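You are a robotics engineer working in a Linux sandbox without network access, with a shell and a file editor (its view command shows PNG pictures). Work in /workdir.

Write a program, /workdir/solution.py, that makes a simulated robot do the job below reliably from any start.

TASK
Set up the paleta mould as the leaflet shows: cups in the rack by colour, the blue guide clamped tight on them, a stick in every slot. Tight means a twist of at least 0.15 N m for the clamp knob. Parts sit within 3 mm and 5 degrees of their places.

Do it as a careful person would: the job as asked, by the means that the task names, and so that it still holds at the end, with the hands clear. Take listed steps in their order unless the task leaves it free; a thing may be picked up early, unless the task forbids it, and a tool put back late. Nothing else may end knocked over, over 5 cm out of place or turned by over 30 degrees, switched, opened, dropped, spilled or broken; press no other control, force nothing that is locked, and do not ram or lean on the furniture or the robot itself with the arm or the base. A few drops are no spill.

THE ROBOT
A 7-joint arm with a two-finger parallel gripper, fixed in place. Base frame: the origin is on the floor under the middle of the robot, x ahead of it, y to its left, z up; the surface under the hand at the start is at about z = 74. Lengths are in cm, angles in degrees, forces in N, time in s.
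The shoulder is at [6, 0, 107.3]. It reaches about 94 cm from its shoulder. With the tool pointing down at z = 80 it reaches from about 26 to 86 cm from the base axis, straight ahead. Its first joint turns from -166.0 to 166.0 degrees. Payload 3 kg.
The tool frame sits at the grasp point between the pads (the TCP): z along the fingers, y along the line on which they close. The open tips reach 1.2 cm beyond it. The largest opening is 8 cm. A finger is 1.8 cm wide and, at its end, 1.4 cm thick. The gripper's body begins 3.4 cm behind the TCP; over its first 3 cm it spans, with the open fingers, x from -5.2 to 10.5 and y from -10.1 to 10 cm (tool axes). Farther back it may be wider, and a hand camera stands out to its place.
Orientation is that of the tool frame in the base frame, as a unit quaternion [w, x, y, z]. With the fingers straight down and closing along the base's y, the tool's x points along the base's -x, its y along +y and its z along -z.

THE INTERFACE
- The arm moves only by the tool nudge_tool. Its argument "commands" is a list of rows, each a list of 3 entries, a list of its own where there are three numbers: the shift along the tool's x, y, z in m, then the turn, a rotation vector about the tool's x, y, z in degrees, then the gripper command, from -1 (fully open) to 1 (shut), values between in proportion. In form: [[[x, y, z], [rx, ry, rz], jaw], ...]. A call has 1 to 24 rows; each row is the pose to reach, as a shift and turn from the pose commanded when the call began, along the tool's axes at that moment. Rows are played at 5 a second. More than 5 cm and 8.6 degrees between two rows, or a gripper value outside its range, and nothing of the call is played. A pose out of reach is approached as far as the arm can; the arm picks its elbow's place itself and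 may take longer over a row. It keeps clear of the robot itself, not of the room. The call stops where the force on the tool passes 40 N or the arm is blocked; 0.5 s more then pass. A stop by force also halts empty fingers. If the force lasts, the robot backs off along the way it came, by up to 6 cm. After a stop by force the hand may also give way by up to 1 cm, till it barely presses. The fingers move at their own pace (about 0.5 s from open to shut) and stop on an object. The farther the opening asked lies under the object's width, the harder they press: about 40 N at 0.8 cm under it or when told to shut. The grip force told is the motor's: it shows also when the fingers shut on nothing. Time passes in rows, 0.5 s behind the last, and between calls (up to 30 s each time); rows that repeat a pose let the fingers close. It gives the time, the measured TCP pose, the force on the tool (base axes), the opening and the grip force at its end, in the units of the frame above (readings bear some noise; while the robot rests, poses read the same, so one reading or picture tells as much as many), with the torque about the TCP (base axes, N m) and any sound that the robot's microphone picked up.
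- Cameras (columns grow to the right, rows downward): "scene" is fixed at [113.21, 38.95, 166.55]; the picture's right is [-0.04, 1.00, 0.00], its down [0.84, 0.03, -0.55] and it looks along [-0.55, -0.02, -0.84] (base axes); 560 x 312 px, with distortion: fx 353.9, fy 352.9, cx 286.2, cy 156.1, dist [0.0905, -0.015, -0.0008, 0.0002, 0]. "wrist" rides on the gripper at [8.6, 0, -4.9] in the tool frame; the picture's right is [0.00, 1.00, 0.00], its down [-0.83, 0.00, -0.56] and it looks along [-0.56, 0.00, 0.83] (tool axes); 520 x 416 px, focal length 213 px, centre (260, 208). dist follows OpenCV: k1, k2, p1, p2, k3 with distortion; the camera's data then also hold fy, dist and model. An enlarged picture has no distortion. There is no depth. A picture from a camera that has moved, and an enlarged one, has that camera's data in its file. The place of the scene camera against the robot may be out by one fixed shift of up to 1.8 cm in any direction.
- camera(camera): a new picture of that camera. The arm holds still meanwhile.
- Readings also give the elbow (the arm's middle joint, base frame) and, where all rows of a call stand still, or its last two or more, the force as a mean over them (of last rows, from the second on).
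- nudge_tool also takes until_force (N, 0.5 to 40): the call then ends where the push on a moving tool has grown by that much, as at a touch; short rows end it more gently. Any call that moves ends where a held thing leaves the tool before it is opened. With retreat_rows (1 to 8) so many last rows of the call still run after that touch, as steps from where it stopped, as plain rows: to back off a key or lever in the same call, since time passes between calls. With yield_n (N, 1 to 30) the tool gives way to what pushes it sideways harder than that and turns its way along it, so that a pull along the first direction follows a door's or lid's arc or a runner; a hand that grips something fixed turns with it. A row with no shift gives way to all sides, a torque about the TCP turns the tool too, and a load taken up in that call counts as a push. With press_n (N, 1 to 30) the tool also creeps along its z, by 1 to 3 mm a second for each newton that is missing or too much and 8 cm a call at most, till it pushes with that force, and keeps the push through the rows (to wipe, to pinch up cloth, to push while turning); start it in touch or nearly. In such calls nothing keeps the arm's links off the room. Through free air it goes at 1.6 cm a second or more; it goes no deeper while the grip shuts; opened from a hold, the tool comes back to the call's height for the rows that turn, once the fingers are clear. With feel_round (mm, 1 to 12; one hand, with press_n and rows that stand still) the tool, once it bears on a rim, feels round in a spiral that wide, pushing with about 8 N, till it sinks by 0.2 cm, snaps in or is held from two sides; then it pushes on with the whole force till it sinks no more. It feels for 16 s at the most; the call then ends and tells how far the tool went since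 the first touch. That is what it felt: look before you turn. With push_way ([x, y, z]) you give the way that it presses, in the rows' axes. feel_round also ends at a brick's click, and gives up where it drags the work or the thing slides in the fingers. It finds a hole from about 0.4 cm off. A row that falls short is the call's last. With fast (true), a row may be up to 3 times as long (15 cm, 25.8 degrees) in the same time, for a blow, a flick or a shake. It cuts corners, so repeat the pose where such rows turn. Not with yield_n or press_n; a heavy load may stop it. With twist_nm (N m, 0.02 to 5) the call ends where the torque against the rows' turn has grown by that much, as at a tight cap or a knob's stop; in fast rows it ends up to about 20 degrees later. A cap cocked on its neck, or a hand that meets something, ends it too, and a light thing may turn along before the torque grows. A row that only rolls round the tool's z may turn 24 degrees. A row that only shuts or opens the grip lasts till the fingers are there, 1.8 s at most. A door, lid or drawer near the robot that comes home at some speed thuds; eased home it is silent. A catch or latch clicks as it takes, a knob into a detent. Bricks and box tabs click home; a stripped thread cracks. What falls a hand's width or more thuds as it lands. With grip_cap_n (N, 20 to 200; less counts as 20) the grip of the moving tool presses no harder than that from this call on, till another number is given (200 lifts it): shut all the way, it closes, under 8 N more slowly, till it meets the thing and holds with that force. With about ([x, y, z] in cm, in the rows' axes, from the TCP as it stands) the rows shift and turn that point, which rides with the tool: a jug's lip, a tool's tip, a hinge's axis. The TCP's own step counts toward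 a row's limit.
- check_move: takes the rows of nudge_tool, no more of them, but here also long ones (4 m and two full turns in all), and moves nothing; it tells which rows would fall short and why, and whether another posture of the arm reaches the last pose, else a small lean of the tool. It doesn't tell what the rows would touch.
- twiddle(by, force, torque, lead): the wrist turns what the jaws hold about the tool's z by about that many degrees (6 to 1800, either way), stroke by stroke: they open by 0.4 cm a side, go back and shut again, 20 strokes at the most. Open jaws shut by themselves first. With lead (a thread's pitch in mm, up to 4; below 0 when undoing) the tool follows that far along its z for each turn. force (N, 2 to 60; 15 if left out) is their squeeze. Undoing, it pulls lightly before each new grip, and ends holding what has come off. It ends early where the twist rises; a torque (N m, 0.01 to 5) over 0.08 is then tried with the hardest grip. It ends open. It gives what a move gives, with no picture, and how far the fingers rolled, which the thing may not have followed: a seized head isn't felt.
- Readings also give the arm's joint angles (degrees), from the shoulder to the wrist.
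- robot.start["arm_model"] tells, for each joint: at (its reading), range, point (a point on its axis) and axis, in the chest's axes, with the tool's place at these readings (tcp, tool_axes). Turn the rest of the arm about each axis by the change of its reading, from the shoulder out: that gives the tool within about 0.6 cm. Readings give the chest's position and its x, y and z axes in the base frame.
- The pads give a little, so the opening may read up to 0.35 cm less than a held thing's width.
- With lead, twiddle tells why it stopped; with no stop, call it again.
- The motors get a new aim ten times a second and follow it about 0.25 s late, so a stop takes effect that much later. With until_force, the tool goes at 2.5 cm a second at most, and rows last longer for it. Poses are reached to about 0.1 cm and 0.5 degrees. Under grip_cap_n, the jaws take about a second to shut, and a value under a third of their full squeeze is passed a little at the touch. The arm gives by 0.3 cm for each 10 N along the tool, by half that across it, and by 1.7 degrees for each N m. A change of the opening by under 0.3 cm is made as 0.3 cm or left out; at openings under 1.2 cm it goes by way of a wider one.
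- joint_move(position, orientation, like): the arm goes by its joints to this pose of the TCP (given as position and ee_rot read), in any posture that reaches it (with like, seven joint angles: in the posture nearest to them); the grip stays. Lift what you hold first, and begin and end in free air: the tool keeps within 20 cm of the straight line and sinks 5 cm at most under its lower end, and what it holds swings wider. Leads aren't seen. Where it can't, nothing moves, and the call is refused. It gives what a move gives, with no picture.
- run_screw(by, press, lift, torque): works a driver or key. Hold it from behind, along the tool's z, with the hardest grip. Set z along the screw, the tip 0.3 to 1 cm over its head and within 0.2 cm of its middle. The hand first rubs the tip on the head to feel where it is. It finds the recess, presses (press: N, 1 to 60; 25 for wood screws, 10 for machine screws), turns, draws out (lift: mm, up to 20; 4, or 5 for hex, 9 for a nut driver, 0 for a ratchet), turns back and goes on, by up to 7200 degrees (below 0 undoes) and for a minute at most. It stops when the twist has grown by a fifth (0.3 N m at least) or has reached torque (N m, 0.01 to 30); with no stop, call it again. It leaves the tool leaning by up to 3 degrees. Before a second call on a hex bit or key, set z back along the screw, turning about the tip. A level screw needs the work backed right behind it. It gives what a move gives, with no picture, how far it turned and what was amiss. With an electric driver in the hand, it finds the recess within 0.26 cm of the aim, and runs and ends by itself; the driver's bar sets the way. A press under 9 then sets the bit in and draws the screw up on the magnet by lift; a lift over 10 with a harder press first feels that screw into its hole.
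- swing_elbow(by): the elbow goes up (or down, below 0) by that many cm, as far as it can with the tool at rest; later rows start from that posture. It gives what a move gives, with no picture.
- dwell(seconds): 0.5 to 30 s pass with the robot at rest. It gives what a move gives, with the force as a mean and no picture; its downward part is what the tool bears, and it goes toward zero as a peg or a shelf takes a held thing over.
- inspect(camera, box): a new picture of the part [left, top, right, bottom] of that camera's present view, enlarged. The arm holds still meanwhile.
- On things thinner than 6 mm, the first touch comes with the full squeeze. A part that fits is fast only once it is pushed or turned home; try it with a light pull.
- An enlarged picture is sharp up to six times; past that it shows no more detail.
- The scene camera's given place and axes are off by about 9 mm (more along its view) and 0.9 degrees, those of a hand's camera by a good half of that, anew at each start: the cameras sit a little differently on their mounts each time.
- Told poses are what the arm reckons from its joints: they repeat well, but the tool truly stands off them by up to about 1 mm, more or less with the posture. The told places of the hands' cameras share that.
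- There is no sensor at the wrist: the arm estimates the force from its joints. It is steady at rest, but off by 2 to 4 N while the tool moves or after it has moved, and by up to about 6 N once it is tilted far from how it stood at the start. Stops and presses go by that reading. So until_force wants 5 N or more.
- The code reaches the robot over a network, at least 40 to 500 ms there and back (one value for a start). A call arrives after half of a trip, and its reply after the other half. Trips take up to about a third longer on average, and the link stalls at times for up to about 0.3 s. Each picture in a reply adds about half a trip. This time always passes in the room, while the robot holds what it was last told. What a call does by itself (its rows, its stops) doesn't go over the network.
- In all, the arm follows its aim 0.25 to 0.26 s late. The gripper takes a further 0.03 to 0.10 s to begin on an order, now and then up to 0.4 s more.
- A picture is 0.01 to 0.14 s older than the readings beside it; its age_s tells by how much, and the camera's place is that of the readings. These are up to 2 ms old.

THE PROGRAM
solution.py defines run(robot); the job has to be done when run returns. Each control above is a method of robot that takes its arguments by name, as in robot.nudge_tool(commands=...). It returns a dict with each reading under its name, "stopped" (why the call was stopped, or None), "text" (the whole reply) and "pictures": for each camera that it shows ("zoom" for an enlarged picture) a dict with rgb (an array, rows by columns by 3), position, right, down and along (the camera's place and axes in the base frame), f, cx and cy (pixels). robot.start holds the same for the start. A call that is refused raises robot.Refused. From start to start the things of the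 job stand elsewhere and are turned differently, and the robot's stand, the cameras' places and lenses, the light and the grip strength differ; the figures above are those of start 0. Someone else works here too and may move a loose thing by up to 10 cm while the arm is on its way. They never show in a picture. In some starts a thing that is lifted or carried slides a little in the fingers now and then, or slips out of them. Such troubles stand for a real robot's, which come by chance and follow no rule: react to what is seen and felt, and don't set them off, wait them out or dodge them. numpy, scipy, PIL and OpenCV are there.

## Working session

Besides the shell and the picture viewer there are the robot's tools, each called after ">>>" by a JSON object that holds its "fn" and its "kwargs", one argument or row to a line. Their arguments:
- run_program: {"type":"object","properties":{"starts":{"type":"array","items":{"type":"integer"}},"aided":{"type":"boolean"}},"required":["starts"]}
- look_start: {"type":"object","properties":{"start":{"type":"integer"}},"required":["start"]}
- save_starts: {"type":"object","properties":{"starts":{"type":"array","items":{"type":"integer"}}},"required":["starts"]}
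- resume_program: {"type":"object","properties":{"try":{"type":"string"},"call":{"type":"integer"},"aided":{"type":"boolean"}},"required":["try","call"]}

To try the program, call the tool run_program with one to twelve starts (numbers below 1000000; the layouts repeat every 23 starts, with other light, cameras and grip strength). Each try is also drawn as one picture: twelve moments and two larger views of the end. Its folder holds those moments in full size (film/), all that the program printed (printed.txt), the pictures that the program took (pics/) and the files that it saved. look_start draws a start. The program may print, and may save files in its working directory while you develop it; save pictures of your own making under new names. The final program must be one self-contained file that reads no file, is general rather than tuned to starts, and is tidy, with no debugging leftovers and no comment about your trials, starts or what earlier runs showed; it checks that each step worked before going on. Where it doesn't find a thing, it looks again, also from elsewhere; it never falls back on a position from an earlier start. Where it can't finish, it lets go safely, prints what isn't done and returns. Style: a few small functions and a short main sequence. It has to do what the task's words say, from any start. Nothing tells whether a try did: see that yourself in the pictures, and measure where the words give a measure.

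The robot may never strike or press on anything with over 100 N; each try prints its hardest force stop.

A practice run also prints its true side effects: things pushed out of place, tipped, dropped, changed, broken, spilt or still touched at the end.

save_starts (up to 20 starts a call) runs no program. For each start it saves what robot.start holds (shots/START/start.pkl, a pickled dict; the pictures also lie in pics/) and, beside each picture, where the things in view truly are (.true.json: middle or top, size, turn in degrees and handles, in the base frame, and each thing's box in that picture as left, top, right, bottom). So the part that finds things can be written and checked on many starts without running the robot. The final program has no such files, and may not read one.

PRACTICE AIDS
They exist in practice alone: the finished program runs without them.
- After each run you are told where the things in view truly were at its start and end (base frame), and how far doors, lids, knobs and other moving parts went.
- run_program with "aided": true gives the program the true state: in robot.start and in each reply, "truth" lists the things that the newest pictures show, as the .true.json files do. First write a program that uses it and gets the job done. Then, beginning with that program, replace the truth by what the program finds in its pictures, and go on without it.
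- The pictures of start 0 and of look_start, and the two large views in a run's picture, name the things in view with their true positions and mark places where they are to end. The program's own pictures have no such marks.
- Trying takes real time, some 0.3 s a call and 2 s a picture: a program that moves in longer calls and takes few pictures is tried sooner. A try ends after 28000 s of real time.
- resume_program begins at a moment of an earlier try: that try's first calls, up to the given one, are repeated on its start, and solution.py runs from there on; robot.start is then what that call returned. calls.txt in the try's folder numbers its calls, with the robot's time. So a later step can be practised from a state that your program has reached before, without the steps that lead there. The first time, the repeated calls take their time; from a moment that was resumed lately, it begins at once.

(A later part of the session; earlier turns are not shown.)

```bash
cd /workdir && ls && wc -l src/*.py dev/*.py | tail -70 && cat src/a_geom.py src/b_parts.py src/c_arm.py
```

```text
dev
pics
runs
shots
solution.py
src
src_old1
start0
v
    16 dev/g1.py
    17 dev/g2.py
    19 dev/g3.py
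    41 dev/geo.py
    41 dev/lib.py
    27 dev/loadset.py
    11 dev/m.py
    14 dev/mont.py
    24 dev/o1.py
    17 dev/o10.py
    14 dev/o11.py
     9 dev/o12.py
    13 dev/o13.py
    15 dev/o14.py
    30 dev/o15.py
    14 dev/o16.py
    17 dev/o17.py
    20 dev/o18.py
    15 dev/o19.py
    33 dev/o2.py
     9 dev/o20.py
    15 dev/o21.py
    14 dev/o22.py
    11 dev/o23.py
    25 dev/o24.py
    17 dev/o25.py
    20 dev/o26.py
    17 dev/o27.py
     8 dev/o28.py
    24 dev/o3.py
    17 dev/o30.py
    18 dev/o31.py
    24 dev/o32.py
    28 dev/o33.py
    11 dev/o34.py
    20 dev/o35.py
    12 dev/o36.py
    11 dev/o37.py
     9 dev/o38.py
    25 dev/o39.py
    10 dev/o4.py
    25 dev/o40.py
    25 dev/o41.py
    38 dev/o42.py
     7 dev/o43.py
    23 dev/o44.py
     8 dev/o45.py
    17 dev/o46.py
    14 dev/o47.py
    18 dev/o48.py
    11 dev/o49.py
    15 dev/o5.py
    16 dev/o50.py
     5 dev/o6.py
    22 dev/o7.py
    16 dev/o8.py
    16 dev/o9.py
    11 dev/pm.py
    34 dev/shots.py
    20 dev/t1.py
    17 dev/t2.py
    41 dev/t3.py
     9 dev/t4.py
    55 dev/t5.py
    18 dev/t6.py
    13 dev/t7.py
    23 dev/t8.py
     8 dev/t9.py
    16 dev/tab.py
  3348 total
"""Sets up the paleta mould: cups by colour, guide, two clamp knobs, eight sticks.

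Lengths are in cm and angles in degrees; poses are 4x4 matrices in the base frame.
"""
import copy
import itertools
from collections import namedtuple

import cv2
import numpy as np
from scipy.ndimage import binary_fill_holes
from scipy.optimize import least_squares
from scipy.spatial import ConvexHull
from scipy.spatial.transform import Rotation

X, Y, Z = np.eye(3)


class Trouble(Exception):
    """A step could not be done."""


# ---------------------------------------------------------------- poses

def shift(x=0.0, y=0.0, z=0.0):
    pose = np.eye(4)
    pose[:3, 3] = x, y, z
    return pose


def turn(x=0.0, y=0.0, z=0.0):
    """The pose that turns by a rotation vector."""
    pose = np.eye(4)
    pose[:3, :3] = cv2.Rodrigues(np.radians([x, y, z]).astype(float))[0]
    return pose


def inv(pose):
    return np.linalg.inv(pose)


def carry(pose, points):
    return np.asarray(points, float) @ pose[:3, :3].T + pose[:3, 3]


def rotvec(pose):
    return Rotation.from_matrix(pose[:3, :3]).as_rotvec(degrees=True)


def unit(v):
    return v / np.maximum(np.linalg.norm(v, axis=-1, keepdims=True), 1e-9)


def angle(a, b):
    return np.degrees(np.arccos(np.clip(unit(a) @ unit(b), -1, 1)))


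def heading(v):
    return np.degrees(np.arctan2(v[1], v[0]))


def apart(a, b):
    return np.linalg.norm(a[:3, 3] - b[:3, 3])


def level(point, yaw):
    return shift(*point) @ turn(z=yaw)


def downward(point, yaw, lean=0.0):
    """A tool pose whose camera looks toward yaw; with lean > 0 the fingers point that way too."""
    return level(point, yaw) @ turn(y=180 - lean)


def between(a, b, step=4.0, turn_step=7.0):
    """Poses on the straight way from a to b, without a."""
    spin = rotvec(inv(a) @ b)
    count = int(max(apart(a, b) / step, np.linalg.norm(spin) / turn_step)) + 1
    return [shift(*(b[:3, 3] - a[:3, 3]) * k) @ a @ turn(*spin * k)
            for k in np.arange(1, count + 1) / count]


def grid(*axes):
    return np.stack(np.meshgrid(*axes, indexing="ij"), -1)


# ---------------------------------------------------------------- what the things look like
# The rack's frame lies on the board, under the rack's middle: x toward its label, y along it.
# The board's frame is that of a rack in its usual place.

BOARD_HEIGHT = 75.2
TABLE_DROP = 1.2
TABLE = (-32.0, -60.0, -6.0), (48.0, 60.0, -TABLE_DROP)
BOARD = (-11.0, -39.9, -TABLE_DROP), (21.8, 39.9, 0.0)
RACK_BOXES = [((-6.0, -15.4, 0), (6.0, 15.4, 0.3)), ((-5.2, -13.2, 0), (5.2, 13.2, 6.2)),
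              ((-5.2, 13.1, 0), (5.2, 15.3, 9.3)), ((-5.2, -15.3, 0), (5.2, -13.1, 9.3)),
              ((-0.3, 13.9, 9), (0.3, 14.5, 11.5)), ((-0.3, -14.5, 9), (0.3, -13.9, 11.5))]
SUPPORTS = [((10.0, y - 0.6, 0), (18.0, y + 0.6, 1.2)) for y in (-9.5, 9.5)]
COLUMNS = (-9.3, -3.1, 3.1, 9.3)
PLACES = [(x, y) for y in COLUMNS for x in (-2.6, 2.6)]
STUDS = (-14.2, 14.2)
WINDOW_TOP, BLOCK_TOP, STUD_TOP = 6.15, 9.3, 11.5
GUIDE_THICK = 0.8
GUIDE_TOP, THREAD_START = BLOCK_TOP + GUIDE_THICK, STUD_TOP - 0.75
DOTS = np.array([(x, y + side, 0) for x in (-2.4, 2.4) for y in COLUMNS for side in (-1.55, 1.55)])
HOLDER = (-4.8, -8.4, 0.0), (4.8, 8.4, 3.0)
HOLDER_PLACE, GUIDE_PLACE = (2.5, 29.8, 0.0), (14.0, 0.0, 2.0)
POCKETS = [(x, y) for y in (-6.3, -2.1, 2.1, 6.3) for x in (-3.0, 3.0)]
LEAFLET_WIDTH, LEAFLET_HEIGHT, LEAFLET_LEAN = 42.0, 29.9, 30.0
PADS = np.array([(0.9, -4.9, 1.04), (0.9, 4.9, 1.04)])
FINGERTIP = np.array([-0.9, 0.0, 1.1])
WOOD = np.array([190.0, 157.0, 112.0])
MARGIN = 0.65
CELL = 0.5
CUP_SEAT, STICK_SEAT, STICK_LENGTH = 0.5, 0.9, 11.4
KNOB_TWIST = 0.3
COLOURS = ("red", "yellow", "green", "purple")


def outline(half_x, half_y, z=0.0, x=0.0, y=0.0):
    """The four edges of a level rectangle, each as its two ends, counter-clockwise."""
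    return loop(np.array([(x + a * half_x, y + b * half_y, z) for a, b in ((1, 1), (-1, 1), (-1, -1), (1, -1))]))


def ring(half_x, half_y, z, radius, count=16):
    """Points round a level rectangle with rounded corners."""
    a = (np.arange(count) + 0.5) * 2 * np.pi / count
    return np.stack([np.sign(np.cos(a)) * (half_x - radius) + radius * np.cos(a),
                     np.sign(np.sin(a)) * (half_y - radius) + radius * np.sin(a), np.full(count, z)], 1)


def loop(points):
    return np.stack([points, np.roll(points, -1, 0)], 1)


def lathe(*profile):
    return np.concatenate([ring(radius, radius, z, radius, 24) for radius, z in profile])


def prism(half_x, half_y, radius, *heights):
    return np.concatenate([ring(half_x, half_y, z, radius) for z in heights])


def box(pose, low, high):
    """An obstacle: the pose of its middle and its half sizes."""
    low, high = np.array(low, float), np.array(high, float)
    return pose @ shift(*(low + high) / 2), (high - low) / 2


RACK_EDGES = np.concatenate([outline(1.25, 2.54, WINDOW_TOP, x, y) for x, y in PLACES]
                            + [outline(5.0, 1.08, BLOCK_TOP, 0, y) for y in STUDS])
BOARD_EDGES = outline(16.4, 39.9, 0, 5.4)
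STUD = lathe((0.3, BLOCK_TOP), (0.3, STUD_TOP - 0.1), (0.2, STUD_TOP))
HOLDER_EDGES = outline(4.8, 8.4, 3.0)
LEAFLET_FACE = shift(z=0.6) @ turn(y=-LEAFLET_LEAN) @ shift(z=LEAFLET_HEIGHT / 2) @ turn(y=90)
LEAFLET_EDGES = carry(LEAFLET_FACE, outline(LEAFLET_HEIGHT / 2, LEAFLET_WIDTH / 2))


# ---------------------------------------------------------------- the arm's shape and reach

def hand_balls(opening):
    """Balls (x, y, z, radius) in the tool's frame that stand for fingers, body, camera and mount."""
    balls = []
    for side in (-1, 1):
        pad = opening / 2
        balls += [(x, side * (pad + y), z, 0.4) for x in (-0.5, 0.5) for y in (0.4, 1.0) for z in (0.8, 0.2, -0.4)]
        balls += [(x, side * (pad + y), z, 0.55) for x in (-0.45, 0.45) for y, z in ((1.4, -1.3), (2.0, -2.3), (2.1, -3.1))]
    balls += [(x, y, -4.3, 0.95) for x in (-1.15, 1.15) for y in np.linspace(-9.1, 9.1, 15)]
    balls += [(0, y, z, 2.6) for y in np.linspace(-7.6, 7.6, 7) for z in (-6.3, -9.0)]
    balls += [(x, y, z, 0.6) for x in (-4.75, -3.5) for y in (-1.05, 0, 1.05) for z in (-5.2, -8.0)]
    balls += [(9.3, 0, -6.3, 1.85), (6.8, 0, -7.8, 1.0), (5.0, 0, -8.7, 1.0)]
    balls += [(0, 0, -13.0, 4.7), (0, -6.0, -13.0, 3.6), (0, 8.5, -12.0, 2.2)]
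    return np.array(balls)


def distance_to(boxes, points):
    """The signed distance of each point to the nearest box."""
    nearest = np.full(points.shape[:-1], 99.0)
    for pose, half in boxes:
        out = np.abs((points - pose[:3, 3]) @ pose[:3, :3]) - half
        nearest = np.minimum(nearest, np.linalg.norm(np.maximum(out, 0), axis=-1) + np.minimum(out.max(-1), 0))
    return nearest


def clearance(boxes, poses, balls):
    """For each pose, the least gap between the balls that ride on it and the boxes."""
    poses = np.asarray(poses)
    points = balls[:, :3] @ poses[:, :3, :3].transpose(0, 2, 1) + poses[:, None, :3, 3]
    return (distance_to(boxes, points) - balls[:, 3]).min(1)


class Linkage:
    """Forward and inverse kinematics for many postures at once."""

    def __init__(self, start):
        model = start["arm_model"]
        chest = shift(*start["chest position"])
        chest[:3, :3] = np.transpose(start["chest axes"])
        self.points = carry(chest, model["point"])
        self.axes = unit(np.array(model["axis"]) @ chest[:3, :3].T)
        self.at, self.range = np.array(model["at"]), np.array(model["range"])
        self.tool = shift(*carry(chest, model["tcp"]))
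        self.tool[:3, :3] = Rotation.from_matrix(chest[:3, :3] @ np.transpose(model["tool_axes"])).as_matrix()
        self.shoulder = self.points[1]
        p, a = self.points, self.axes
        forearm = [(22, 0, 5.8), (18, 4.5, 4.8), (13, 7.5, 3.4), (8, 8.5, 3.4), (12, 3, 4.0), (0, 7.5, 5.0), (0, 4, 5.2)]
        elbow = np.array([p[3] + side * a[3] for side in (-5.6, 0, 5.6)])
        rims = [p[3] + side * a[3] + x * a[2] + y * np.cross(a[2], a[3]) for side in (-8.5, 8.5) for x, y, _ in ring(3.3, 3.3, 0, 3.3, 10)]
        self.balls = {
            2: [(*p[2] - d * a[2], 5.8) for d in (1, 7, 13, 19)] + [(*rim, 2.3) for rim in rims]
            + [(*ball + share * (p[2] - 13 * a[2] - ball), 5.5) for ball in elbow for share in (0, 0.25, 0.5)],
            3: [(*ball + share * (p[4] - 26 * a[4] - ball), 5.5) for ball in elbow for share in (0.25, 0.5, 1)],
            4: [(*p[4] - d * a[4] + side * a[5], radius) for d, side, radius in forearm],
            5: [(*p[4], 4.9), (*(p[4] + p[6] - 10.7 * a[6]) / 2, 4.9)] + [(*p[6] - d * a[6], 4.6) for d in (7, 11, 15)]}

    def frames(self, joints):
        """How each link has moved since the start, for rows of joint angles."""
        moved, frames = np.eye(4), []
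        for i in range(7):
            spin = Rotation.from_rotvec(np.outer(joints[:, i] - self.at[i], self.axes[i]), degrees=True).as_matrix()
            step = np.tile(np.eye(4), (len(joints), 1, 1))
            step[:, :3, :3], step[:, :3, 3] = spin, self.points[i] - spin @ self.points[i]
            moved = moved @ step
            frames.append(moved)
        return frames

    def poses(self, joints):
        return self.frames(joints)[6] @ self.tool

    def spans(self, poses):
        """Whether the stretched arm is long enough for each tool pose."""
        shoulder, elbow, wrist = self.points[[1, 3, 4]]
        x, y, z = carry(inv(self.tool), wrist)
        here = (np.linalg.inv(poses) @ np.append(self.shoulder, 1)).T
        return np.hypot(np.hypot(*here[:2]) - np.hypot(x, y), here[2] - z) < np.linalg.norm([elbow - shoulder, wrist - elbow], axis=1).sum()

    def solve(self, poses, swing=0.0, care=1.0):
        """The joint angles for each tool pose, with the elbow up or swung aside by that much, and whether they reach it.

        Care scales the room that is kept from the joints' limits.
        """
        poses = np.asarray(poses)
        bearing = np.degrees(np.arctan2(*(poses[:, :3, 3] - self.shoulder).T[1::-1]))
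        joints = np.tile([0.0, 30, 0, 95, 0, 55, 0], (len(poses), 1))
        joints[:, 2], joints[:, 4] = swing, -swing
        joints[:, 0] = bearing - joints[:, 2] / 6
        joints[:, 6] = bearing - np.degrees(np.arctan2(-poses[:, 0, 1], poses[:, 1, 1]))
        free = [0, 1, 3, 4, 5, 6]
        for damping in np.geomspace(8, 0.02, 22):
            frames = self.frames(joints)
            now = frames[6] @ self.tool
            spin = Rotation.from_matrix(poses[:, :3, :3] @ now[:, :3, :3].transpose(0, 2, 1)).as_rotvec()
            miss = np.concatenate([poses[:, :3, 3] - now[:, :3, 3], 20 * spin], 1)
            axes = np.stack([frames[i][:, :3, :3] @ self.axes[i] for i in free], 1)
            pivots = np.stack([frames[i][:, :3, :3] @ self.points[i] + frames[i][:, :3, 3] for i in free], 1)
            rates = np.concatenate([np.cross(axes, now[:, None, :3, 3] - pivots), 20 * axes], 2)
            step = np.linalg.solve(rates @ rates.transpose(0, 2, 1) + damping ** 2 * np.eye(6), rates @ miss[..., None])
            joints[:, free] += np.clip(np.degrees(step[..., 0]), -25, 25)
            joints[:, 3] = np.maximum(joints[:, 3], 31)
        joints[:, 6] = (joints[:, 6] - self.range[6].mean() + 180) % 360 + self.range[6].mean() - 180
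        spare = care * np.array([8, 3, 0, 12, 40, 12, 12])
        inside = (joints > self.range[:, 0] + spare) & (joints < self.range[:, 1] - spare)
        return joints, (np.linalg.norm(miss, axis=1) < 0.05) & inside.all(1)

    def clearance(self, boxes, joints):
        frames = self.frames(joints)
        return np.min([clearance(boxes, frames[i], np.array(balls)) for i, balls in self.balls.items()], 0)


# ---------------------------------------------------------------- moving and looking

class Arm:
    """The robot, in absolute poses, with its corrected cameras."""

    def __init__(self, robot):
        self.robot = robot
        self.linkage = Linkage(robot.start)
        self.opening = 8.0
        self.mounts = []
        self.skew = {"wrist": np.eye(4), "scene": np.eye(4)}
        self.gain = {"wrist": np.ones(3), "scene": np.ones(3)}
        self.note(robot.start)
        self.steady(robot.start["pictures"]["wrist"])

    def note(self, reply):
        w, x, y, z = reply["ee_rot"]
        self.pose = shift(*reply["position"])
        self.pose[:3, :3] = Rotation.from_quat([x, y, z, w]).as_matrix()
        self.joints, self.width = np.array(reply["joint angles"]), reply["width"]
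        self.force, self.steadied = np.array(reply["force"]), False
        return reply

    def steady(self, picture):
        """Takes the tool's pose from the hand camera's place, which is told with less noise."""
        camera = camera_pose(picture)
        if not self.steadied:
            self.mounts.append(inv(self.pose) @ camera)
        mount = np.mean(self.mounts, 0)
        mount[:3, :3] = Rotation.from_matrix(mount[:3, :3]).as_matrix()
        self.pose, self.steadied = camera @ inv(mount), True

    def follow(self, poses, **options):
        """Moves through the poses; gives the reason for a stop, or None."""
        for first in range(0, len(poses), 24):
            steps = [inv(self.pose) @ pose for pose in poses[first:first + 24]]
            rows = [[(step[:3, 3] / 100).tolist(), rotvec(step).tolist(), 1 - self.opening / 4] for step in steps]
            reply = self.note(self.robot.nudge_tool(commands=rows, **options))
            if reply["stopped"]:
                return reply["stopped"]
        return None

    def line(self, pose, step=3.0, **options):
        return self.follow(between(self.pose, pose, step) + [pose], **options)

    def rise(self, height, step=3.0):
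        return self.line(shift(z=height) @ self.pose, step)

    def jaws(self, opening, **options):
        self.opening = float(np.clip(opening, 0, 8))
        self.follow([self.pose] * 3, **options)

    def pose_elbow(self, swing, slack=5):
        """Brings the elbow to that swing in small steps, with the tool at rest in free air."""
        pose = self.pose
        x, y, z, w = Rotation.from_matrix(pose[:3, :3]).as_quat()
        for _ in range(7):
            change = swing - self.joints[2]
            (like,), (reached,) = self.linkage.solve([pose], self.joints[2] + np.clip(1.1 * change, -22, 22), 0.3)
            if abs(change) < slack or not reached:
                return
            self.note(self.robot.joint_move(position=pose[:3, 3].tolist(), orientation=[w, x, y, z], like=like.tolist()))

    def look(self, camera="wrist"):
        picture = self.robot.camera(camera=camera)["pictures"][camera]
        if camera == "wrist":
            self.steady(picture)
        return View(self, camera, picture)

    def zoom(self, view, points, margin=8):
        """An enlarged picture of the points, or the view itself where that gains nothing."""
        size = np.array(view.rgb.shape[1::-1])
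        pixels = view.project(np.reshape(points, (-1, 3)))
        low, high = np.clip(pixels.min(0) - margin, 0, size), np.clip(pixels.max(0) + margin, 0, size)
        if (high - low).min() < 4 or ((high - low) / size).max() > 0.85:
            return view
        half = np.maximum((high - low) / 2, size / 12)
        middle = np.clip((low + high) / 2, half, size - half)
        frame = [int(v) for v in (*middle - half, *middle + half)]
        return View(self, view.camera, self.robot.inspect(camera=view.camera, box=frame)["pictures"]["zoom"])
```

```bash
cd /workdir && cat src/d_see.py src/e_survey.py src/f_things.py
```

```text
# ---------------------------------------------------------------- pictures

def camera_pose(picture):
    pose = shift(*picture["position"])
    pose[:3, :3] = Rotation.from_matrix(np.transpose([picture[k] for k in ("right", "down", "along")])).as_matrix()
    return pose


class View:
    """One picture with its camera."""

    def __init__(self, arm, camera, picture):
        self.arm, self.camera, self.rgb = arm, camera, picture["rgb"]
        self.told, self.tool, self.width = camera_pose(picture), arm.pose, arm.width
        self.focal = np.array([picture["f"], picture.get("fy", picture["f"])])
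        self.centre = np.array([picture["cx"], picture["cy"]]) - 0.5
        self.dist = picture.get("dist")
        self.tints = {}

    @property
    def pose(self):
        return self.told @ self.arm.skew[self.camera]

    def project(self, points):
        local = carry(inv(self.pose), points)
        flat = np.clip(local[..., :2] / np.maximum(local[..., 2:], 1e-3), -9, 9)
        if self.dist is not None:
            k1, k2, p1, p2, k3 = self.dist
            x, y = flat[..., 0], flat[..., 1]
            r = np.minimum(x * x + y * y, 1.5)
            flat = flat * (1 + r * (k1 + r * (k2 + r * k3)))[..., None] + np.stack(
                [2 * p1 * x * y + p2 * (r + 2 * x * x), p1 * (r + 2 * y * y) + 2 * p2 * x * y], -1)
        return flat * self.focal + self.centre

    def scale(self, points):
        """Pixels to the cm at the points."""
        return self.focal[0] / np.linalg.norm(points - self.pose[:3, 3], axis=-1)

    def sees(self, points):
        """Which points lie in the picture and are not hidden by the hand that carries the camera."""
        pixels = self.project(points)
        seen = ((pixels > 2) & (pixels < np.array(self.rgb.shape[1::-1]) - 3)).all(-1)
        if self.camera == "wrist":
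            eye, local = carry(inv(self.tool), self.pose[:3, 3]), carry(inv(self.tool), points)
            for x in (1.0, 0.0, -1.0):
                share = (x - eye[0]) / np.minimum(local[..., 0] - eye[0], -1e-3)
                hit = eye + share[..., None] * (local - eye)
                aside = np.abs(hit[..., 1]) - self.width / 2
                finger = (aside > -0.1) & (aside < 1.6 + 0.5 * np.maximum(-hit[..., 2], 0)) & (hit[..., 2] < 1.35)
                seen &= ~((share < 1) & (finger | (hit[..., 2] < -2.6)))
        return seen

    def sample(self, image, points):
        return pick(image, self.project(points))

    def tint(self, name):
        """A map of how much each pixel looks like the named material; 0.5 is the border."""
        self.tints = self.tints or tints(self.rgb * self.arm.gain[self.camera], self.focal[0])
        return self.tints[name]


def pick(image, pixels):
    """The image's values at pixels of any array shape."""
    flat = np.float32(pixels).reshape(-1, 2)
    padded = np.concatenate([flat, np.zeros((-len(flat) % 256, 2), np.float32)]).reshape(-1, 256, 2)
    values = cv2.remap(image, padded, None, cv2.INTER_LINEAR, borderMode=cv2.BORDER_REPLICATE)
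    return values.reshape(-1, *image.shape[2:])[:len(flat)].reshape(*pixels.shape[:-1], *image.shape[2:])


def ramp(value, low, high):
    return np.clip((value - low) / (high - low), 0, 1)


def tints(rgb, focal):
    """For each material, a map of how much each pixel looks like it."""
    rgb = cv2.GaussianBlur(np.float32(rgb), (0, 0), 0.7)
    r, g, b = np.moveaxis(rgb, -1, 0)
    total = r + g + b + 10
    u, v = (r - g) / total, (g - b) / total
    maps = {"red": ramp(u, 0.2, 0.34) * ramp(v, 0.19, 0.12),
            "yellow": ramp(v - 0.35 * u, 0.115, 0.19) * ramp(u, -0.02, 0.04),
            "green": ramp(np.minimum(-u, v), 0.02, 0.1),
            "purple": ramp(np.minimum(1.5 * u, -v), 0.02, 0.12),
            "brass": ramp(v + 0.5 * u, 0.2, 0.27) * ramp(u, 0.0, 0.05),
            "black": ramp(total, 330, 200) * ramp(u + v + 9 / total, -0.06, -0.015) * ramp(u + v, 0.2, 0.13),
            "blue": ramp(-v, 0.03, 0.1) * ramp(u, 0.05, 0.02) * ramp(u - v, 0.0, 0.035),
            "warm": (r - b) / (r + b + 6),
            "wood": ramp(u + v, 0.03, 0.1) * ramp(total, 50, 110),
            "white": ramp(np.abs(u + v - 0.03), 0.13, 0.09) * ramp(total, 200, 330),
            "any": np.sqrt(rgb / 255)}
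    hollows = {name: binary_fill_holes(maps[name] > 0.5) & (maps[name] <= 0.5) for name in COLOURS}
    for name in COLOURS:
        maps[name][np.any(list(hollows.values()), 0)] = 0
        maps[name][hollows[name]] = 1
    maps["cup"] = np.max([maps[name] for name in COLOURS], 0)
    maps["cover"] = np.maximum(maps["cup"], maps["blue"])
    maps["black"] *= 1 - maps["cup"]
    maps["knob"] = np.maximum(maps["black"], maps["brass"])
    pale = cv2.GaussianBlur(np.log(g + 8) - 3 * u + 0.6 * maps["wood"], (0, 0), focal / 300)
    ridge = cv2.morphologyEx(pale, cv2.MORPH_TOPHAT, np.ones((int(focal / 24) * 2 + 1,) * 2, np.uint8))
    maps["stick"] = ramp(ridge, 0.05, 0.14) * maps["wood"] * (1 - maps["cup"])
    return maps


def balance(view, board):
    """Sets the camera's colour gains so that the board's wood has its usual colour."""
    points = carry(board, grid(np.arange(-10, 21.0), np.arange(-38, 39.0), [0.0]).reshape(-1, 3))
    colours = view.sample(np.float32(view.rgb), points[view.sees(points)])
    warm = (colours[:, 0] - colours[:, 2]) / (colours[:, 0] + colours[:, 2] + 6)
    colours = colours[(warm > np.percentile(warm, 45)) & (warm < np.percentile(warm, 85))]
    view.arm.gain[view.camera] = WOOD / np.median(colours[colours[:, 1] >= np.median(colours[:, 1])], 0)
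    view.tints = {}


# ---------------------------------------------------------------- fitting edges

def along(edges, spacing):
    """Points spread along the edges, and the way each edge runs."""
    counts = np.round(np.linalg.norm(edges[:, 1] - edges[:, 0], axis=1) / spacing + 0.3).astype(int)
    which = np.repeat(np.arange(len(edges)), counts)
    share = (np.arange(len(which)) - np.repeat(np.cumsum(counts) - counts, counts) + 0.5) / counts[which]
    ways = edges[which, 1] - edges[which, 0]
    return edges[which, 0] + ways * share[:, None], unit(ways)


def silhouette(view, pose, corners):
    """The edges that bound a convex body in the picture; the body lies to their left."""
    return loop(corners[cv2.convexHull(np.float32(view.project(carry(pose, corners))), clockwise=True, returnPoints=False)[:, 0]])


def snap(view, pose, edges, material, reach):
    """Searches across the edges, up to reach cm, for where the picture shows them."""
    points, ways = along(edges, max(0.2, np.linalg.norm(edges[:, 1] - edges[:, 0], axis=1).sum() / 300))
    seen = view.sees(carry(pose, points))
    points, ways = points[seen], ways[seen]
    if len(points) < 4:
        return None
    pixels, scale = view.project(carry(pose, points)), view.scale(carry(pose, points))
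    run = unit(view.project(carry(pose, points + 0.02 * ways)) - pixels)
    normal = np.stack([-run[:, 1], run[:, 0]], 1)
    span = np.maximum(reach * scale, 2.5)
    offsets = span[:, None] * np.linspace(-1, 1, 25)
    spots = pixels[:, None] + offsets[..., None] * normal[:, None]
    gap = np.maximum(span / 10, 0.8)[:, None, None] * normal[:, None]

    def drop(image, gap):
        return np.mean([pick(image, spots + k * run[:, None] - gap) - pick(image, spots + k * run[:, None] + gap) for k in (-1.5, 0, 1.5)], 0)

    change = drop(view.tint("any"), gap)
    step = 3 * np.linalg.norm(change, axis=-1)
    if material == "dark":
        step = np.maximum(-2 * change.sum(-1), 0)
    elif material == "warm":
        step = np.maximum(drop(view.tint(material), gap), 0)
    elif material != "any":
        step *= np.clip(drop(view.tint(material), 2.5 * gap) + (0.1 if reach > 0.3 else 0.7), 0.05, 1)
    best = np.clip((step * (1 - 0.5 * np.linspace(-1, 1, 25) ** 2)).argmax(1), 1, 23)
    rows = np.arange(len(best))
    before, peak, after = step[rows, best - 1], step[rows, best], step[rows, best + 1]
    nudge = np.clip((after - before) / np.maximum(4 * peak - 2 * (before + after), 1e-4), -1, 1)
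    found = pixels + (offsets[rows, best] + nudge * span / 12)[:, None] * normal
    return points, found, normal, np.clip(peak / 0.25, 0, 1), 1 / np.maximum(scale * reach / 5, 0.6)


def fit(views, pose, shape, spread, reaches, about=np.eye(4)):
    """Moves a pose till the shape's edges meet the pictures' edges.

    shape(view, pose) lists (edges, material); spread holds the expected errors of the three shifts
    and turns, in the frame `about` of the thing, with 0 for those that stay. Gives the pose and the
    share of the edges that was found.
    """
    spread = np.array(spread, float)
    free, values, base, back = spread > 0, np.zeros(np.count_nonzero(spread)), pose @ about, inv(about)

    def posed(values):
        full = np.zeros(6)
        full[free] = values * spread[free]
        return base @ shift(*full[:3]) @ turn(*full[3:]) @ back

    def misses(values):
        moved = posed(values)
        return np.concatenate([((view.project(carry(moved, points)) - found) * normal).sum(1) * sharpness
                               for view, (points, found, normal, _, sharpness) in matches])

    share = 0.0
    for reach in reaches:
        matches = [(view, snap(view, pose, edges, material, reach)) for view in views for edges, material in shape(view, pose)]
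        matches = [(view, match) for view, match in matches if match]
        if not matches:
            return pose, 0.0
        strength = np.concatenate([match[3] for _, match in matches])
        miss = misses(values)
        slope = np.stack([misses(values + 1e-3 * row) - miss for row in np.eye(len(values))], 1) / 1e-3
        step = np.zeros(len(values))
        for softness in (4, 2, 1.5, 1, 1):
            weight = strength / (1 + ((miss + slope @ step) / softness) ** 2) ** 2
            step = -np.linalg.solve((slope.T * weight) @ slope + 4 * np.eye(len(values)), (slope.T * weight) @ miss + 4 * values)
        values = values + step
        pose, share = posed(values), np.mean(strength * (np.abs(miss + slope @ step) < 1.5))
    return pose, share


def fixed(edges, material="any"):
    return lambda view, pose: [(edges, material)]


# ---------------------------------------------------------------- the board and what is fixed on it

def overhead(pose, half, cell):
    """A square grid of points on the plane of pose; rows run along x."""
    axis = np.arange(-half, half + cell / 2, cell)
    return carry(pose, grid(axis, axis, [0.0])[:, :, 0])


def best_match(picture, pattern, cell, yaws):
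    """The level pose, from the picture's middle, at which the pattern fits best, and how well."""
    size, best = len(picture), (-1.0, None)
    pattern = np.float32(pattern - pattern.mean())
    for yaw in yaws:
        turned = cv2.warpAffine(picture, cv2.getRotationMatrix2D(((size - 1) / 2,) * 2, -yaw, 1), (size, size),
                                borderMode=cv2.BORDER_REPLICATE)
        _, score, _, corner = cv2.minMaxLoc(cv2.matchTemplate(turned, pattern, cv2.TM_CCORR) / (pattern ** 2).sum())
        if score > best[0]:
            best = score, turn(z=yaw) @ shift(*(np.array(corner[::-1]) + np.array(pattern.shape) / 2 - size / 2) * cell)
    return best[1], best[0]


def spot(views, material, near, size, half, yaws, boxes=()):
    """Where on the plane of near, clear of the boxes, a rectangle of the material stands out best, and how well."""
    cell, margin = 0.25, min(size) / 4 + 0.5
    points = overhead(near, half, cell)
    seen = [view.sees(points) for view in views]
    shown = sum(view.sample(view.tint(material), points) * mask for view, mask in zip(views, seen))
    picture = np.float32(shown / np.maximum(sum(seen), min(len(views), 2)))
    picture[picture > 0] *= distance_to(boxes, points[picture > 0]) > 0.5
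    spots = grid(*[np.arange(-count, count + 1) * cell for count in ((np.array(size) / 2 + margin) // cell)])
    pose, score = best_match(picture, ramp((np.array(size) / 2 - np.abs(spots)).min(-1), -cell / 2, cell / 2), cell, yaws)
    return near @ pose, score


def find_board(view):
    """The board's frame, roughly: a warm board on a cool table, with the blue guide on the label's side."""
    x, y = np.moveaxis(grid(np.arange(-24, 24.1), np.arange(-48, 48.1)), -1, 0)
    pattern = np.where((np.abs(x) < 16.4) & (np.abs(y) < 39.9), np.where(np.abs(y) < 16, 0.5, 1.0), 0.0)
    plane = shift(z=BOARD_HEIGHT)
    points = overhead(plane, 130, 1.0)
    warm = np.where(view.sees(points), np.clip(view.sample(view.tint("warm"), points), -0.1, 0.25), np.float32(0.03))
    pose, score = best_match(warm, pattern, 1.0, np.arange(0, 180, 3))
    if score < 0.12:
        return None
    middle = plane @ pose
    balance(view, middle @ shift(-5.4))
    guide = spot_guide(view, middle @ shift(z=2))
    if guide is None:
        return None
    board = middle @ turn(z=0 if (inv(middle) @ guide)[0, 3] > 0 else 180) @ shift(-5.4)
    return fit([view], board, fixed(BOARD_EDGES, "warm"), (3, 3, 0, 0, 0, 3), (3, 1.5, 0.8))[0]


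def find_leaflet(view, board):
    """The leaflet's foot: where a pale panel that faces the board stands out most from what is round it."""
    points, ways = along(LEAFLET_EDGES, 2.5)
    outward = np.cross(ways, LEAFLET_FACE[:3, 2])
    spots = grid(np.arange(-30, -8, 0.7), np.arange(-42, 42, 0.7), [-TABLE_DROP]).reshape(-1, 1, 3)
    pale, best = view.tint("any").min(-1) + view.tint("any")[..., 0], (-9, None)
    for yaw in np.arange(-16, 17, 2):
        inner, outer = (carry(board, spots + carry(turn(z=yaw), points + side * outward)) for side in (-0.7, 0.7))
        score = (np.clip(view.sample(pale, inner) - view.sample(pale, outer), -0.15, 0.25) * view.sees(outer)).mean(1)
        if score.max() > best[0]:
            best = score.max(), board @ level(spots[score.argmax(), 0], yaw)
    return best[1] if best[0] > 0.05 else None


def find_dots(view, pose, reach):
    """The pixel of each of the guide's dark dots near where pose puts it; NaN where there is none."""
    patch = grid(*[np.arange(-reach - 0.6, reach + 0.61, 0.04)] * 2, [0.0])[:, :, 0]
    middle, found = len(patch) // 2, np.full((len(DOTS), 2), np.nan)
    for i, dot in enumerate(DOTS):
        values = view.sample(view.tint("any")[..., 2].copy(), carry(pose, dot + patch)) ** 2
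        ground = np.percentile(values, 75)
        dark = np.clip((ground - values) / max(ground - np.percentile(values, 3), 1e-3), 0, 1)
        count, labels, stats, centres = cv2.connectedComponentsWithStats(np.uint8(dark > 0.5))
        round_ones = [k for k in range(1, count) if 170 < stats[k, 4] < 420 and 14 < stats[k, 2:4].min() and stats[k, 2:4].max() < 26]
        if round_ones and values.min() < 0.8 * ground:
            k = min(round_ones, key=lambda k: np.linalg.norm(centres[k] - middle))
            weight = np.clip(dark * 1.6 - 0.3, 0, 1) * cv2.dilate(np.uint8(labels == k), np.ones((5, 5)))
            spot = carry(pose, dot + (patch * weight[..., None]).sum((0, 1)) / weight.sum())
< truncated lines 290-335 >
...f the rack's windows, end blocks and studs that neither a cup nor the guide covers."""
    points, ways = along(RACK_EDGES, 0.6)
    bare = view.sample(cv2.dilate(view.tint("cover"), np.ones((7, 7))), carry(pose, points)) < 0.5
    pieces = np.stack([points - 0.3 * ways, points + 0.3 * ways], 1)[bare]
    return [(pieces, "any")] + [(silhouette(view, pose, STUD + y * Y), "any") for y in STUDS]


def covered_rack_shape(view, pose):
    """The dots of the guide on the rack."""
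    return [(GUIDE.marks + GUIDE_TOP * Z, "dark")]


def find_rack(views, near):
    """The pose of the open rack within 15 cm of near, and the share of its edges that was found."""
    top, _ = spot(views, "white", near @ shift(z=WINDOW_TOP), (10.4, 30.6), 32, np.arange(-60, 60, 1.5))
    guesses = [top @ shift(x, y, -WINDOW_TOP) for x in (-0.3, 0.3) for y in np.arange(-8, 8.1, 0.8)]
    return max((fit(views, guess, rack_shape, (1, 1, 0, 0, 0, 2), (0.8, 0.5, 0.3, 0.15, 0.1)) for guess in guesses),
               key=lambda found: found[1])


def find_covered_rack(views, near):
    """The same for the rack with the guide on it."""
    top, _ = spot(views, "blue", near @ shift(z=GUIDE_TOP), (6.8, 30.5), 32, np.arange(-60, 60, 1.0))
    return max((fit(views, top @ shift(0, y, -GUIDE_TOP), covered_rack_shape, (0.5, 0.5, 0, 0, 0, 1), (0.6, 0.4, 0.25, 0.15, 0.1))
                for y in np.arange(-2, 2.1, 0.5)), key=lambda found: found[1])


# ---------------------------------------------------------------- loose parts

Hold = namedtuple("Hold", "pose width cost final drop", defaults=(False, 0.0))


class Kind:
    """A kind of part: its convex bodies, the ways it can lie, its seats in the rack and how many sides look alike."""

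    def __init__(self, name, bodies, rests, seats, sides, cell, least, grip, marks=None):
        self.name, self.bodies, self.seats, self.sides, self.marks = name, bodies, seats, sides, marks
        self.least, self.grip, self.holds = least, grip, []
        self.likes = [turn(z=360 * k / sides) for k in range(sides)]
        self.boxes = [(corners.min(0), corners.max(0)) for corners, _ in bodies]
        self.corners = np.concatenate([corners for corners, _ in bodies])
        self.low, self.high = self.corners.min(0), self.corners.max(0)
        self.middle = (self.low + self.high) / 2
        self.faces = ConvexHull(self.corners).equations
        points = self.middle + grid(*[np.arange(-k, k + 1) * cell for k in ((self.high - self.middle) / cell + 2).astype(int)]).reshape(-1, 3)
        depth = self.depth(points)
        deep = depth > min(0.2, depth.max() / 2)
        self.inside, self.shell = points[deep], points[(depth < -0.4) & (depth > -0.4 - cell)]
        self.balls = np.concatenate([np.column_stack([points, depth])[deep][::2], np.pad(self.corners[::2], ((0, 0), (0, 1)))])
        self.rests = [shift(*-carry(rest, self.middle)[:2], -carry(rest, self.corners)[:, 2].min()) @ rest for rest in rests]

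    def depth(self, points):
        """How far inside the part the points lie."""
        return -(points @ self.faces[:, :3].T + self.faces[:, 3]).max(-1)

    def add_holds(self, yaw, width, heights, tilts, backs, cost=0.0, final=False):
        """Ways to grip across a width: tilted from the part's axis, and drawn back toward the fingertips."""
        hand = hand_balls(width + 2 * MARGIN)
        for height, tilt, back in itertools.product(heights, tilts, backs):
            for tilt in {tilt, -tilt}:
                pose = downward((0, 0, height), yaw, tilt) @ shift(z=-back)
                bite = max(self.depth(carry(pose, (0, 0, z))) - 0.4 * z for z in (0.2, 0.6, 1.0))
                if bite > 0 and clearance([box(np.eye(4), *corners) for corners in self.boxes], [pose], hand)[0] > 0.25:
                    self.holds.append(Hold(pose, width, cost + 0.2 * back + ramp(bite, 0.6, 0), final))


def lolly(start):
    """The corners of a stick from that far above its lower end."""
    corners = carry(shift(z=STICK_LENGTH / 2) @ turn(y=90), prism(STICK_LENGTH / 2, 0.5, 0.5, -0.1, 0.1))
    return np.maximum(corners, (-1, -1, start))


def edge_hold(height, tilt):
    """Pinches a lying stick by its edges, fingertips on the ground; it is let go well over the guide and slides home."""
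    pose = downward((0.1, 0, height), 0, tilt) @ shift(*-FINGERTIP)
    final = tilt < 70 and height > 6
    return Hold(pose, 1.0, 1 + abs(tilt - 50) / 40 + abs(height - 9) / 8, final, 13.2 - height)


CUP = Kind("cup", [(np.concatenate([ring(0.93, 2.25, 0, 0.3), ring(1.23, 2.55, 8.8, 0.4)]), None)],
           [turn(), turn(y=91.8), turn(x=91.8), turn(x=180)], [shift(x, y, CUP_SEAT) for x, y in PLACES],
           sides=2, cell=0.8, least=0.7, grip=20, marks=loop(ring(1.1, 2.4, 8.8, 0.25)))
CUP.add_holds(90, 2.5, (7.8, 7.2), (0, 12, 24), (0, 0.6), final=True)
CUP.add_holds(90, 2.5, (7.8, 7.2), (35, 45, 55, 65), (0, 0.6))
CUP.add_holds(0, 5.1, (7.8, 7.2), (0, 12, 24, 35, 45, 55, 65), (0, 0.6), 0.2)
CUP.add_holds(90, 2.4, (2.0, 4.4, 6.5), (60, 75, 90, 105, 120, 135), (0.6, 1.5, 2.1), 0.2)
CUP.add_holds(0, 4.9, (2.0, 4.4, 6.5), (60, 75, 90, 105, 120, 135), (0.3, 0.7), 0.2)
KNOB = Kind("knob", [(lathe((1.3, 0.65), (1.42, 0.85), (1.42, 1.9), (1.25, 2.1)), "black"), (lathe((0.9, 0), (0.9, 0.65)), "brass")],
            [turn(), turn(y=90), turn(x=180), turn(y=58.5)], [shift(0, y, THREAD_START) for y in STUDS],
            sides=24, cell=0.5, least=0.55, grip=200)
KNOB.add_holds(0, 2.8, (1.4,), (0,), (0.25,), final=True)
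KNOB.add_holds(0, 2.8, (1.4,), (15, 28, 40, 48), (0.25, 0.6), 0.3, final=True)
KNOB.add_holds(0, 2.8, (1.4,), (48, 62, 75, 90, 105, 118, 132, 140, 152, 180), (0.25, 0.6, 1.0), 0.3)
GUIDE = Kind("guide", [(prism(3.4, 15.3, 0.05, -GUIDE_THICK, 0), None), (prism(0.55, 2.2, 0.2, 0, 2.2), None)],
             [turn()], [shift(z=GUIDE_TOP)], sides=1, cell=1.0, least=0.5, grip=200,
             marks=np.concatenate([loop(ring(0.385, 0.385, 0, 0.385, 10) + dot) for dot in DOTS]))
GUIDE.add_holds(0, 4.4, (1.5,), (0, 12, 24), (0,), final=True)
GUIDE.add_holds(180, 4.4, (1.5,), (0, 12, 24), (0,), final=True)
STICK = Kind("stick", [(lolly(0), None)], [turn(y=90)], [shift(x, y, STICK_SEAT) for x, y in PLACES],
             sides=2, cell=0.5, least=0.56, grip=40)
STICK.likes += [like @ shift(z=STICK_LENGTH) @ turn(x=180) for like in STICK.likes]
STICK.holds += [Hold(downward((0, y, STICK_LENGTH - 0.3), 90, tilt), 0.2, abs(y), True) for y in (0, 0.3, -0.3) for tilt in (0, 14, -14)]
STICK.holds += [edge_hold(height, tilt) for height in (1.0, 3.0, 5.0, 7.0, 8.7, 10.4) for tilt in (42, 50, 58, 66, 90)]
STUB = Kind("stick", [(lolly(GUIDE_TOP - STICK_SEAT), None)], [], [], sides=2, cell=0.5, least=0.5, grip=0)


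class Thing:
    """One loose part: where it is thought to be, and its seat in the rack once it is there."""

    def __init__(self, kind, material, pose=None):
        self.kind, self.material, self.pose = kind, material, pose
        self.name = f"{material} cup" if kind is CUP else kind.name
        self.in_hand, self.seat, self.sure, self.astray = None, None, False, False

    @property
    def done(self):
        return self.seat is not None

    @property
    def middle(self):
        return carry(self.pose, self.kind.middle)

    @property
    def seated(self):
        """What shows of it in its seat."""
        return Thing(STUB, self.material) if self.kind is STICK else self

    def bodies(self, view, pose):
        """Its bodies with their materials, the farthest from the camera first."""
        eye = carry(inv(pose), view.pose[:3, 3])
        return sorted([(corners, material or self.material) for corners, material in self.kind.bodies],
                      key=lambda body: -np.linalg.norm(body[0].mean(0) - eye))

    def shape(self, view, pose):
        edges = [(silhouette(view, pose, corners), material) for corners, material in self.bodies(view, pose)]
        if self.kind is KNOB:
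            (far, material), (near, _) = edges
            edges[0] = far[beyond(view.project(carry(pose, near[:, 0])), view.project(carry(pose, far.mean(1)))) > 0], material
        if self.kind.marks is not None and angle(carry(inv(pose), view.pose[:3, 3]) - self.kind.marks[0, 0], Z) < 75:
            edges.append((self.kind.marks, "dark"))
        return edges

    def details(self, view, pose):
        """Its short edges alone: those that a mere strip of its colour lacks."""
        return [(edges[np.linalg.norm(edges[:, 1] - edges[:, 0], axis=1) < 1], "any") for edges, _ in self.shape(view, pose)]


def beyond(corners, pixels):
    """How far the pixels lie outside the convex hull of the corners."""
    sides = ConvexHull(corners, qhull_options="QJ").equations
    return (pixels @ sides[:, :2].T + sides[:, 2]).max(1)


def ground(boxes, points):
    """The height of the highest level top under each point."""
    height = np.zeros(points.shape[:-1])
    for pose, half in boxes:
        over = (np.abs((points - pose[:3, 3]) @ pose[:3, :2]) < half[:2]).all(-1)
        height = np.where(over & (pose[2, 2] > 0.99), np.maximum(height, pose[2, 3] + half[2]), height)
    return height


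def evidence(view, material, points):
    """How much the picture shows the material at the points, and where no other cup is in the way."""
    value = view.sample(view.tint(material), points)
    return value, view.sees(points) & (view.sample(view.tint("cup"), points) - value < 0.5)


def agreement(views, thing, pose):
    """From 0 to 1, how well the thing's image at the pose covers its colours; None where no view can tell."""
    middle, span = carry(pose, thing.kind.middle), np.linalg.norm(thing.kind.high - thing.kind.middle) + 1
    shared = total = 0.0
    for view in views:
        across = unit(np.cross(middle - view.pose[:3, 3], view.pose[:3, 1]))
        down = unit(np.cross(middle - view.pose[:3, 3], across))
        points = middle + grid(*[np.linspace(-span, span, 70)] * 2).reshape(-1, 2) @ [across, down]
        pixels, drawn, near = view.project(points), np.full(len(points), -1), False
        bodies = thing.bodies(view, pose)
        for i, (corners, _) in enumerate(bodies):
            outside = beyond(view.project(carry(pose, corners)), pixels) / view.scale(middle)
            drawn, near = np.where(outside < 0, i, drawn), near | (outside < 0.6)
        open_ = near & evidence(view, thing.material, points)[1]
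        if open_.sum() > 0.3 * near.sum():
            for i, (_, material) in enumerate(bodies):
                value, mask = view.sample(view.tint(material), points[open_]), drawn[open_] == i
                shared, total = shared + 2 * value[mask].sum(), total + value.sum() + mask.sum()
    return shared / total if total else None


def settle(views, thing, pose, spread, reaches=(0.8, 0.5, 0.3, 0.2, 0.12)):
    """Fits a thing to the pictures, with the spread along level axes (x along a lying thing); gives a score and the pose.

    Shadows have a knob's colour, so a knob also has to show its edges.
    """
    about = inv(pose) @ level(carry(pose, thing.kind.middle), heading(pose[:3, 2]))
    pose, share = fit(views, pose, thing.shape, spread, reaches, about)
    crisp = 0.4 + 0.6 * ramp(share, 0.15, 0.32) if thing.kind is KNOB else 1.0
    return crisp * (agreement(views, thing, pose) or 0.0), pose


def search_flat(views, thing, others, near, half):
    """Scores and poses for the ways a flat thing could lie within half of near."""
    rest, fits = thing.kind.rests[0], []
    size = np.ptp(carry(rest, thing.kind.corners), axis=0)[:2]
    for height in (-1.1, -0.4, 0.2, 1.0, 2.0, 3.2, 6.3, 9.4, 10.3, 11.8):
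        plane = shift(z=BOARD_HEIGHT + height - near[2, 3]) @ near
        pose, score = spot(views, thing.material, plane, size, half + size.max() / 2 + 2, np.arange(-90, 90, 3), others)
        if score > 0.12:
            pose = pose @ shift(z=-rest[2, 3]) @ rest
            score, pose = settle(views, thing, pose, (0.6, 0.6, 0.8, 5 * (thing.kind is GUIDE), 5, 5), (1.0, 0.8, 0.5, 0.3, 0.2, 0.12))
            fits.append(((score + fit(views, pose, thing.details, [0.01] * 6, [0.12])[1]) / 2, pose))
    return fits


def carve(views, material, space, floor, others):
    """For each point of space, how surely all views show the material there."""
    shown, seen = np.zeros((2, *space.shape[:-1]))
    for view in views:
        value, open_ = evidence(view, material, space)
        shown, seen = shown + value * open_, seen + open_
    filled = (shown / np.maximum(seen, 2)) ** 3 * (space[..., 2] > floor[..., None])
    busy = filled > 0.05
    filled[busy] *= distance_to(others, space[busy]) > 0.5
    return filled


def lay_out(kind, rest, filled, corner, spots):
    """For each yaw of a part that rests so, how well it fills the carved space at the best spot, and that pose; the best first."""
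    ways = []
    for yaw in np.arange(0, 360 / kind.sides if abs(rest[2, 2]) > 0.9 else 360, 30):
        scores = 0
        for points, sign in ((kind.inside, 1), (kind.shell[::3], -1)):
            cells = np.round((spots[:, None] + carry(turn(z=yaw) @ rest, points) - corner) / CELL).astype(int)
            scores = scores + sign * filled[tuple(np.moveaxis(np.clip(cells, 0, np.array(filled.shape) - 1), -1, 0))].mean(-1)
        ways.append((scores.max(), level(spots[scores.argmax()], yaw) @ rest))
    return sorted(ways, key=lambda way: -way[0])


def search(views, thing, floors, others, middle, half):
    """Scores and poses for the best ways a thing could rest within half of the middle."""
    corner = np.array([*middle[:2] - half, BOARD_HEIGHT - TABLE_DROP - CELL / 2])
    flat = corner + grid(*[np.arange(0, 2 * half, CELL)] * 2, [0.0])[:, :, 0]
    floor = ground(floors, flat)
    space = flat[:, :, None] + np.arange(0, 14, CELL)[:, None] * Z
    filled = carve(views, thing.material, space, floor, others) * (floor > 0)[..., None]
    heap = (filled * (space[..., 2] < floor[..., None] + thing.kind.high.max() + 0.5)).sum(2)
    heap = cv2.GaussianBlur(heap, (0, 0), 2) - cv2.GaussianBlur(heap, (0, 0), 7)
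    peaks, guesses = np.argwhere((heap == cv2.dilate(heap, np.ones((9, 9)))) & (heap > 0.1)), []
    for peak, rest in itertools.product(peaks[np.argsort(-heap[tuple(peaks.T)])[:10]], thing.kind.rests):
        cells = tuple(np.clip(peak + grid(*[np.arange(-5, 6)] * 2).reshape(-1, 2), 0, len(flat) - 1).T)
        ways = lay_out(thing.kind, rest, filled, corner, np.column_stack([flat[cells][:, :2], floor[cells]]))
        guesses += [(score * 0.9 ** rank, pose) for rank, (score, pose) in enumerate(ways)]
    guesses.sort(key=lambda guess: -guess[0])
    fits = [settle(views, thing, pose, (1, 1, 0.05, 0, 0, 20)) for score, pose in guesses[:24] if score > 0.25 * guesses[0][0]]
    fits.sort(key=lambda found: -found[0])
    leaning = [settle(views, thing, pose, (1, 1, 1, 20, 20, 20), (1.2, 1.2, 0.8, 0.8, 0.5, 0.3, 0.2, 0.12)) for _, pose in fits[:4]]
    return fits + [(score - 0.06, pose) for score, pose in leaning]
```

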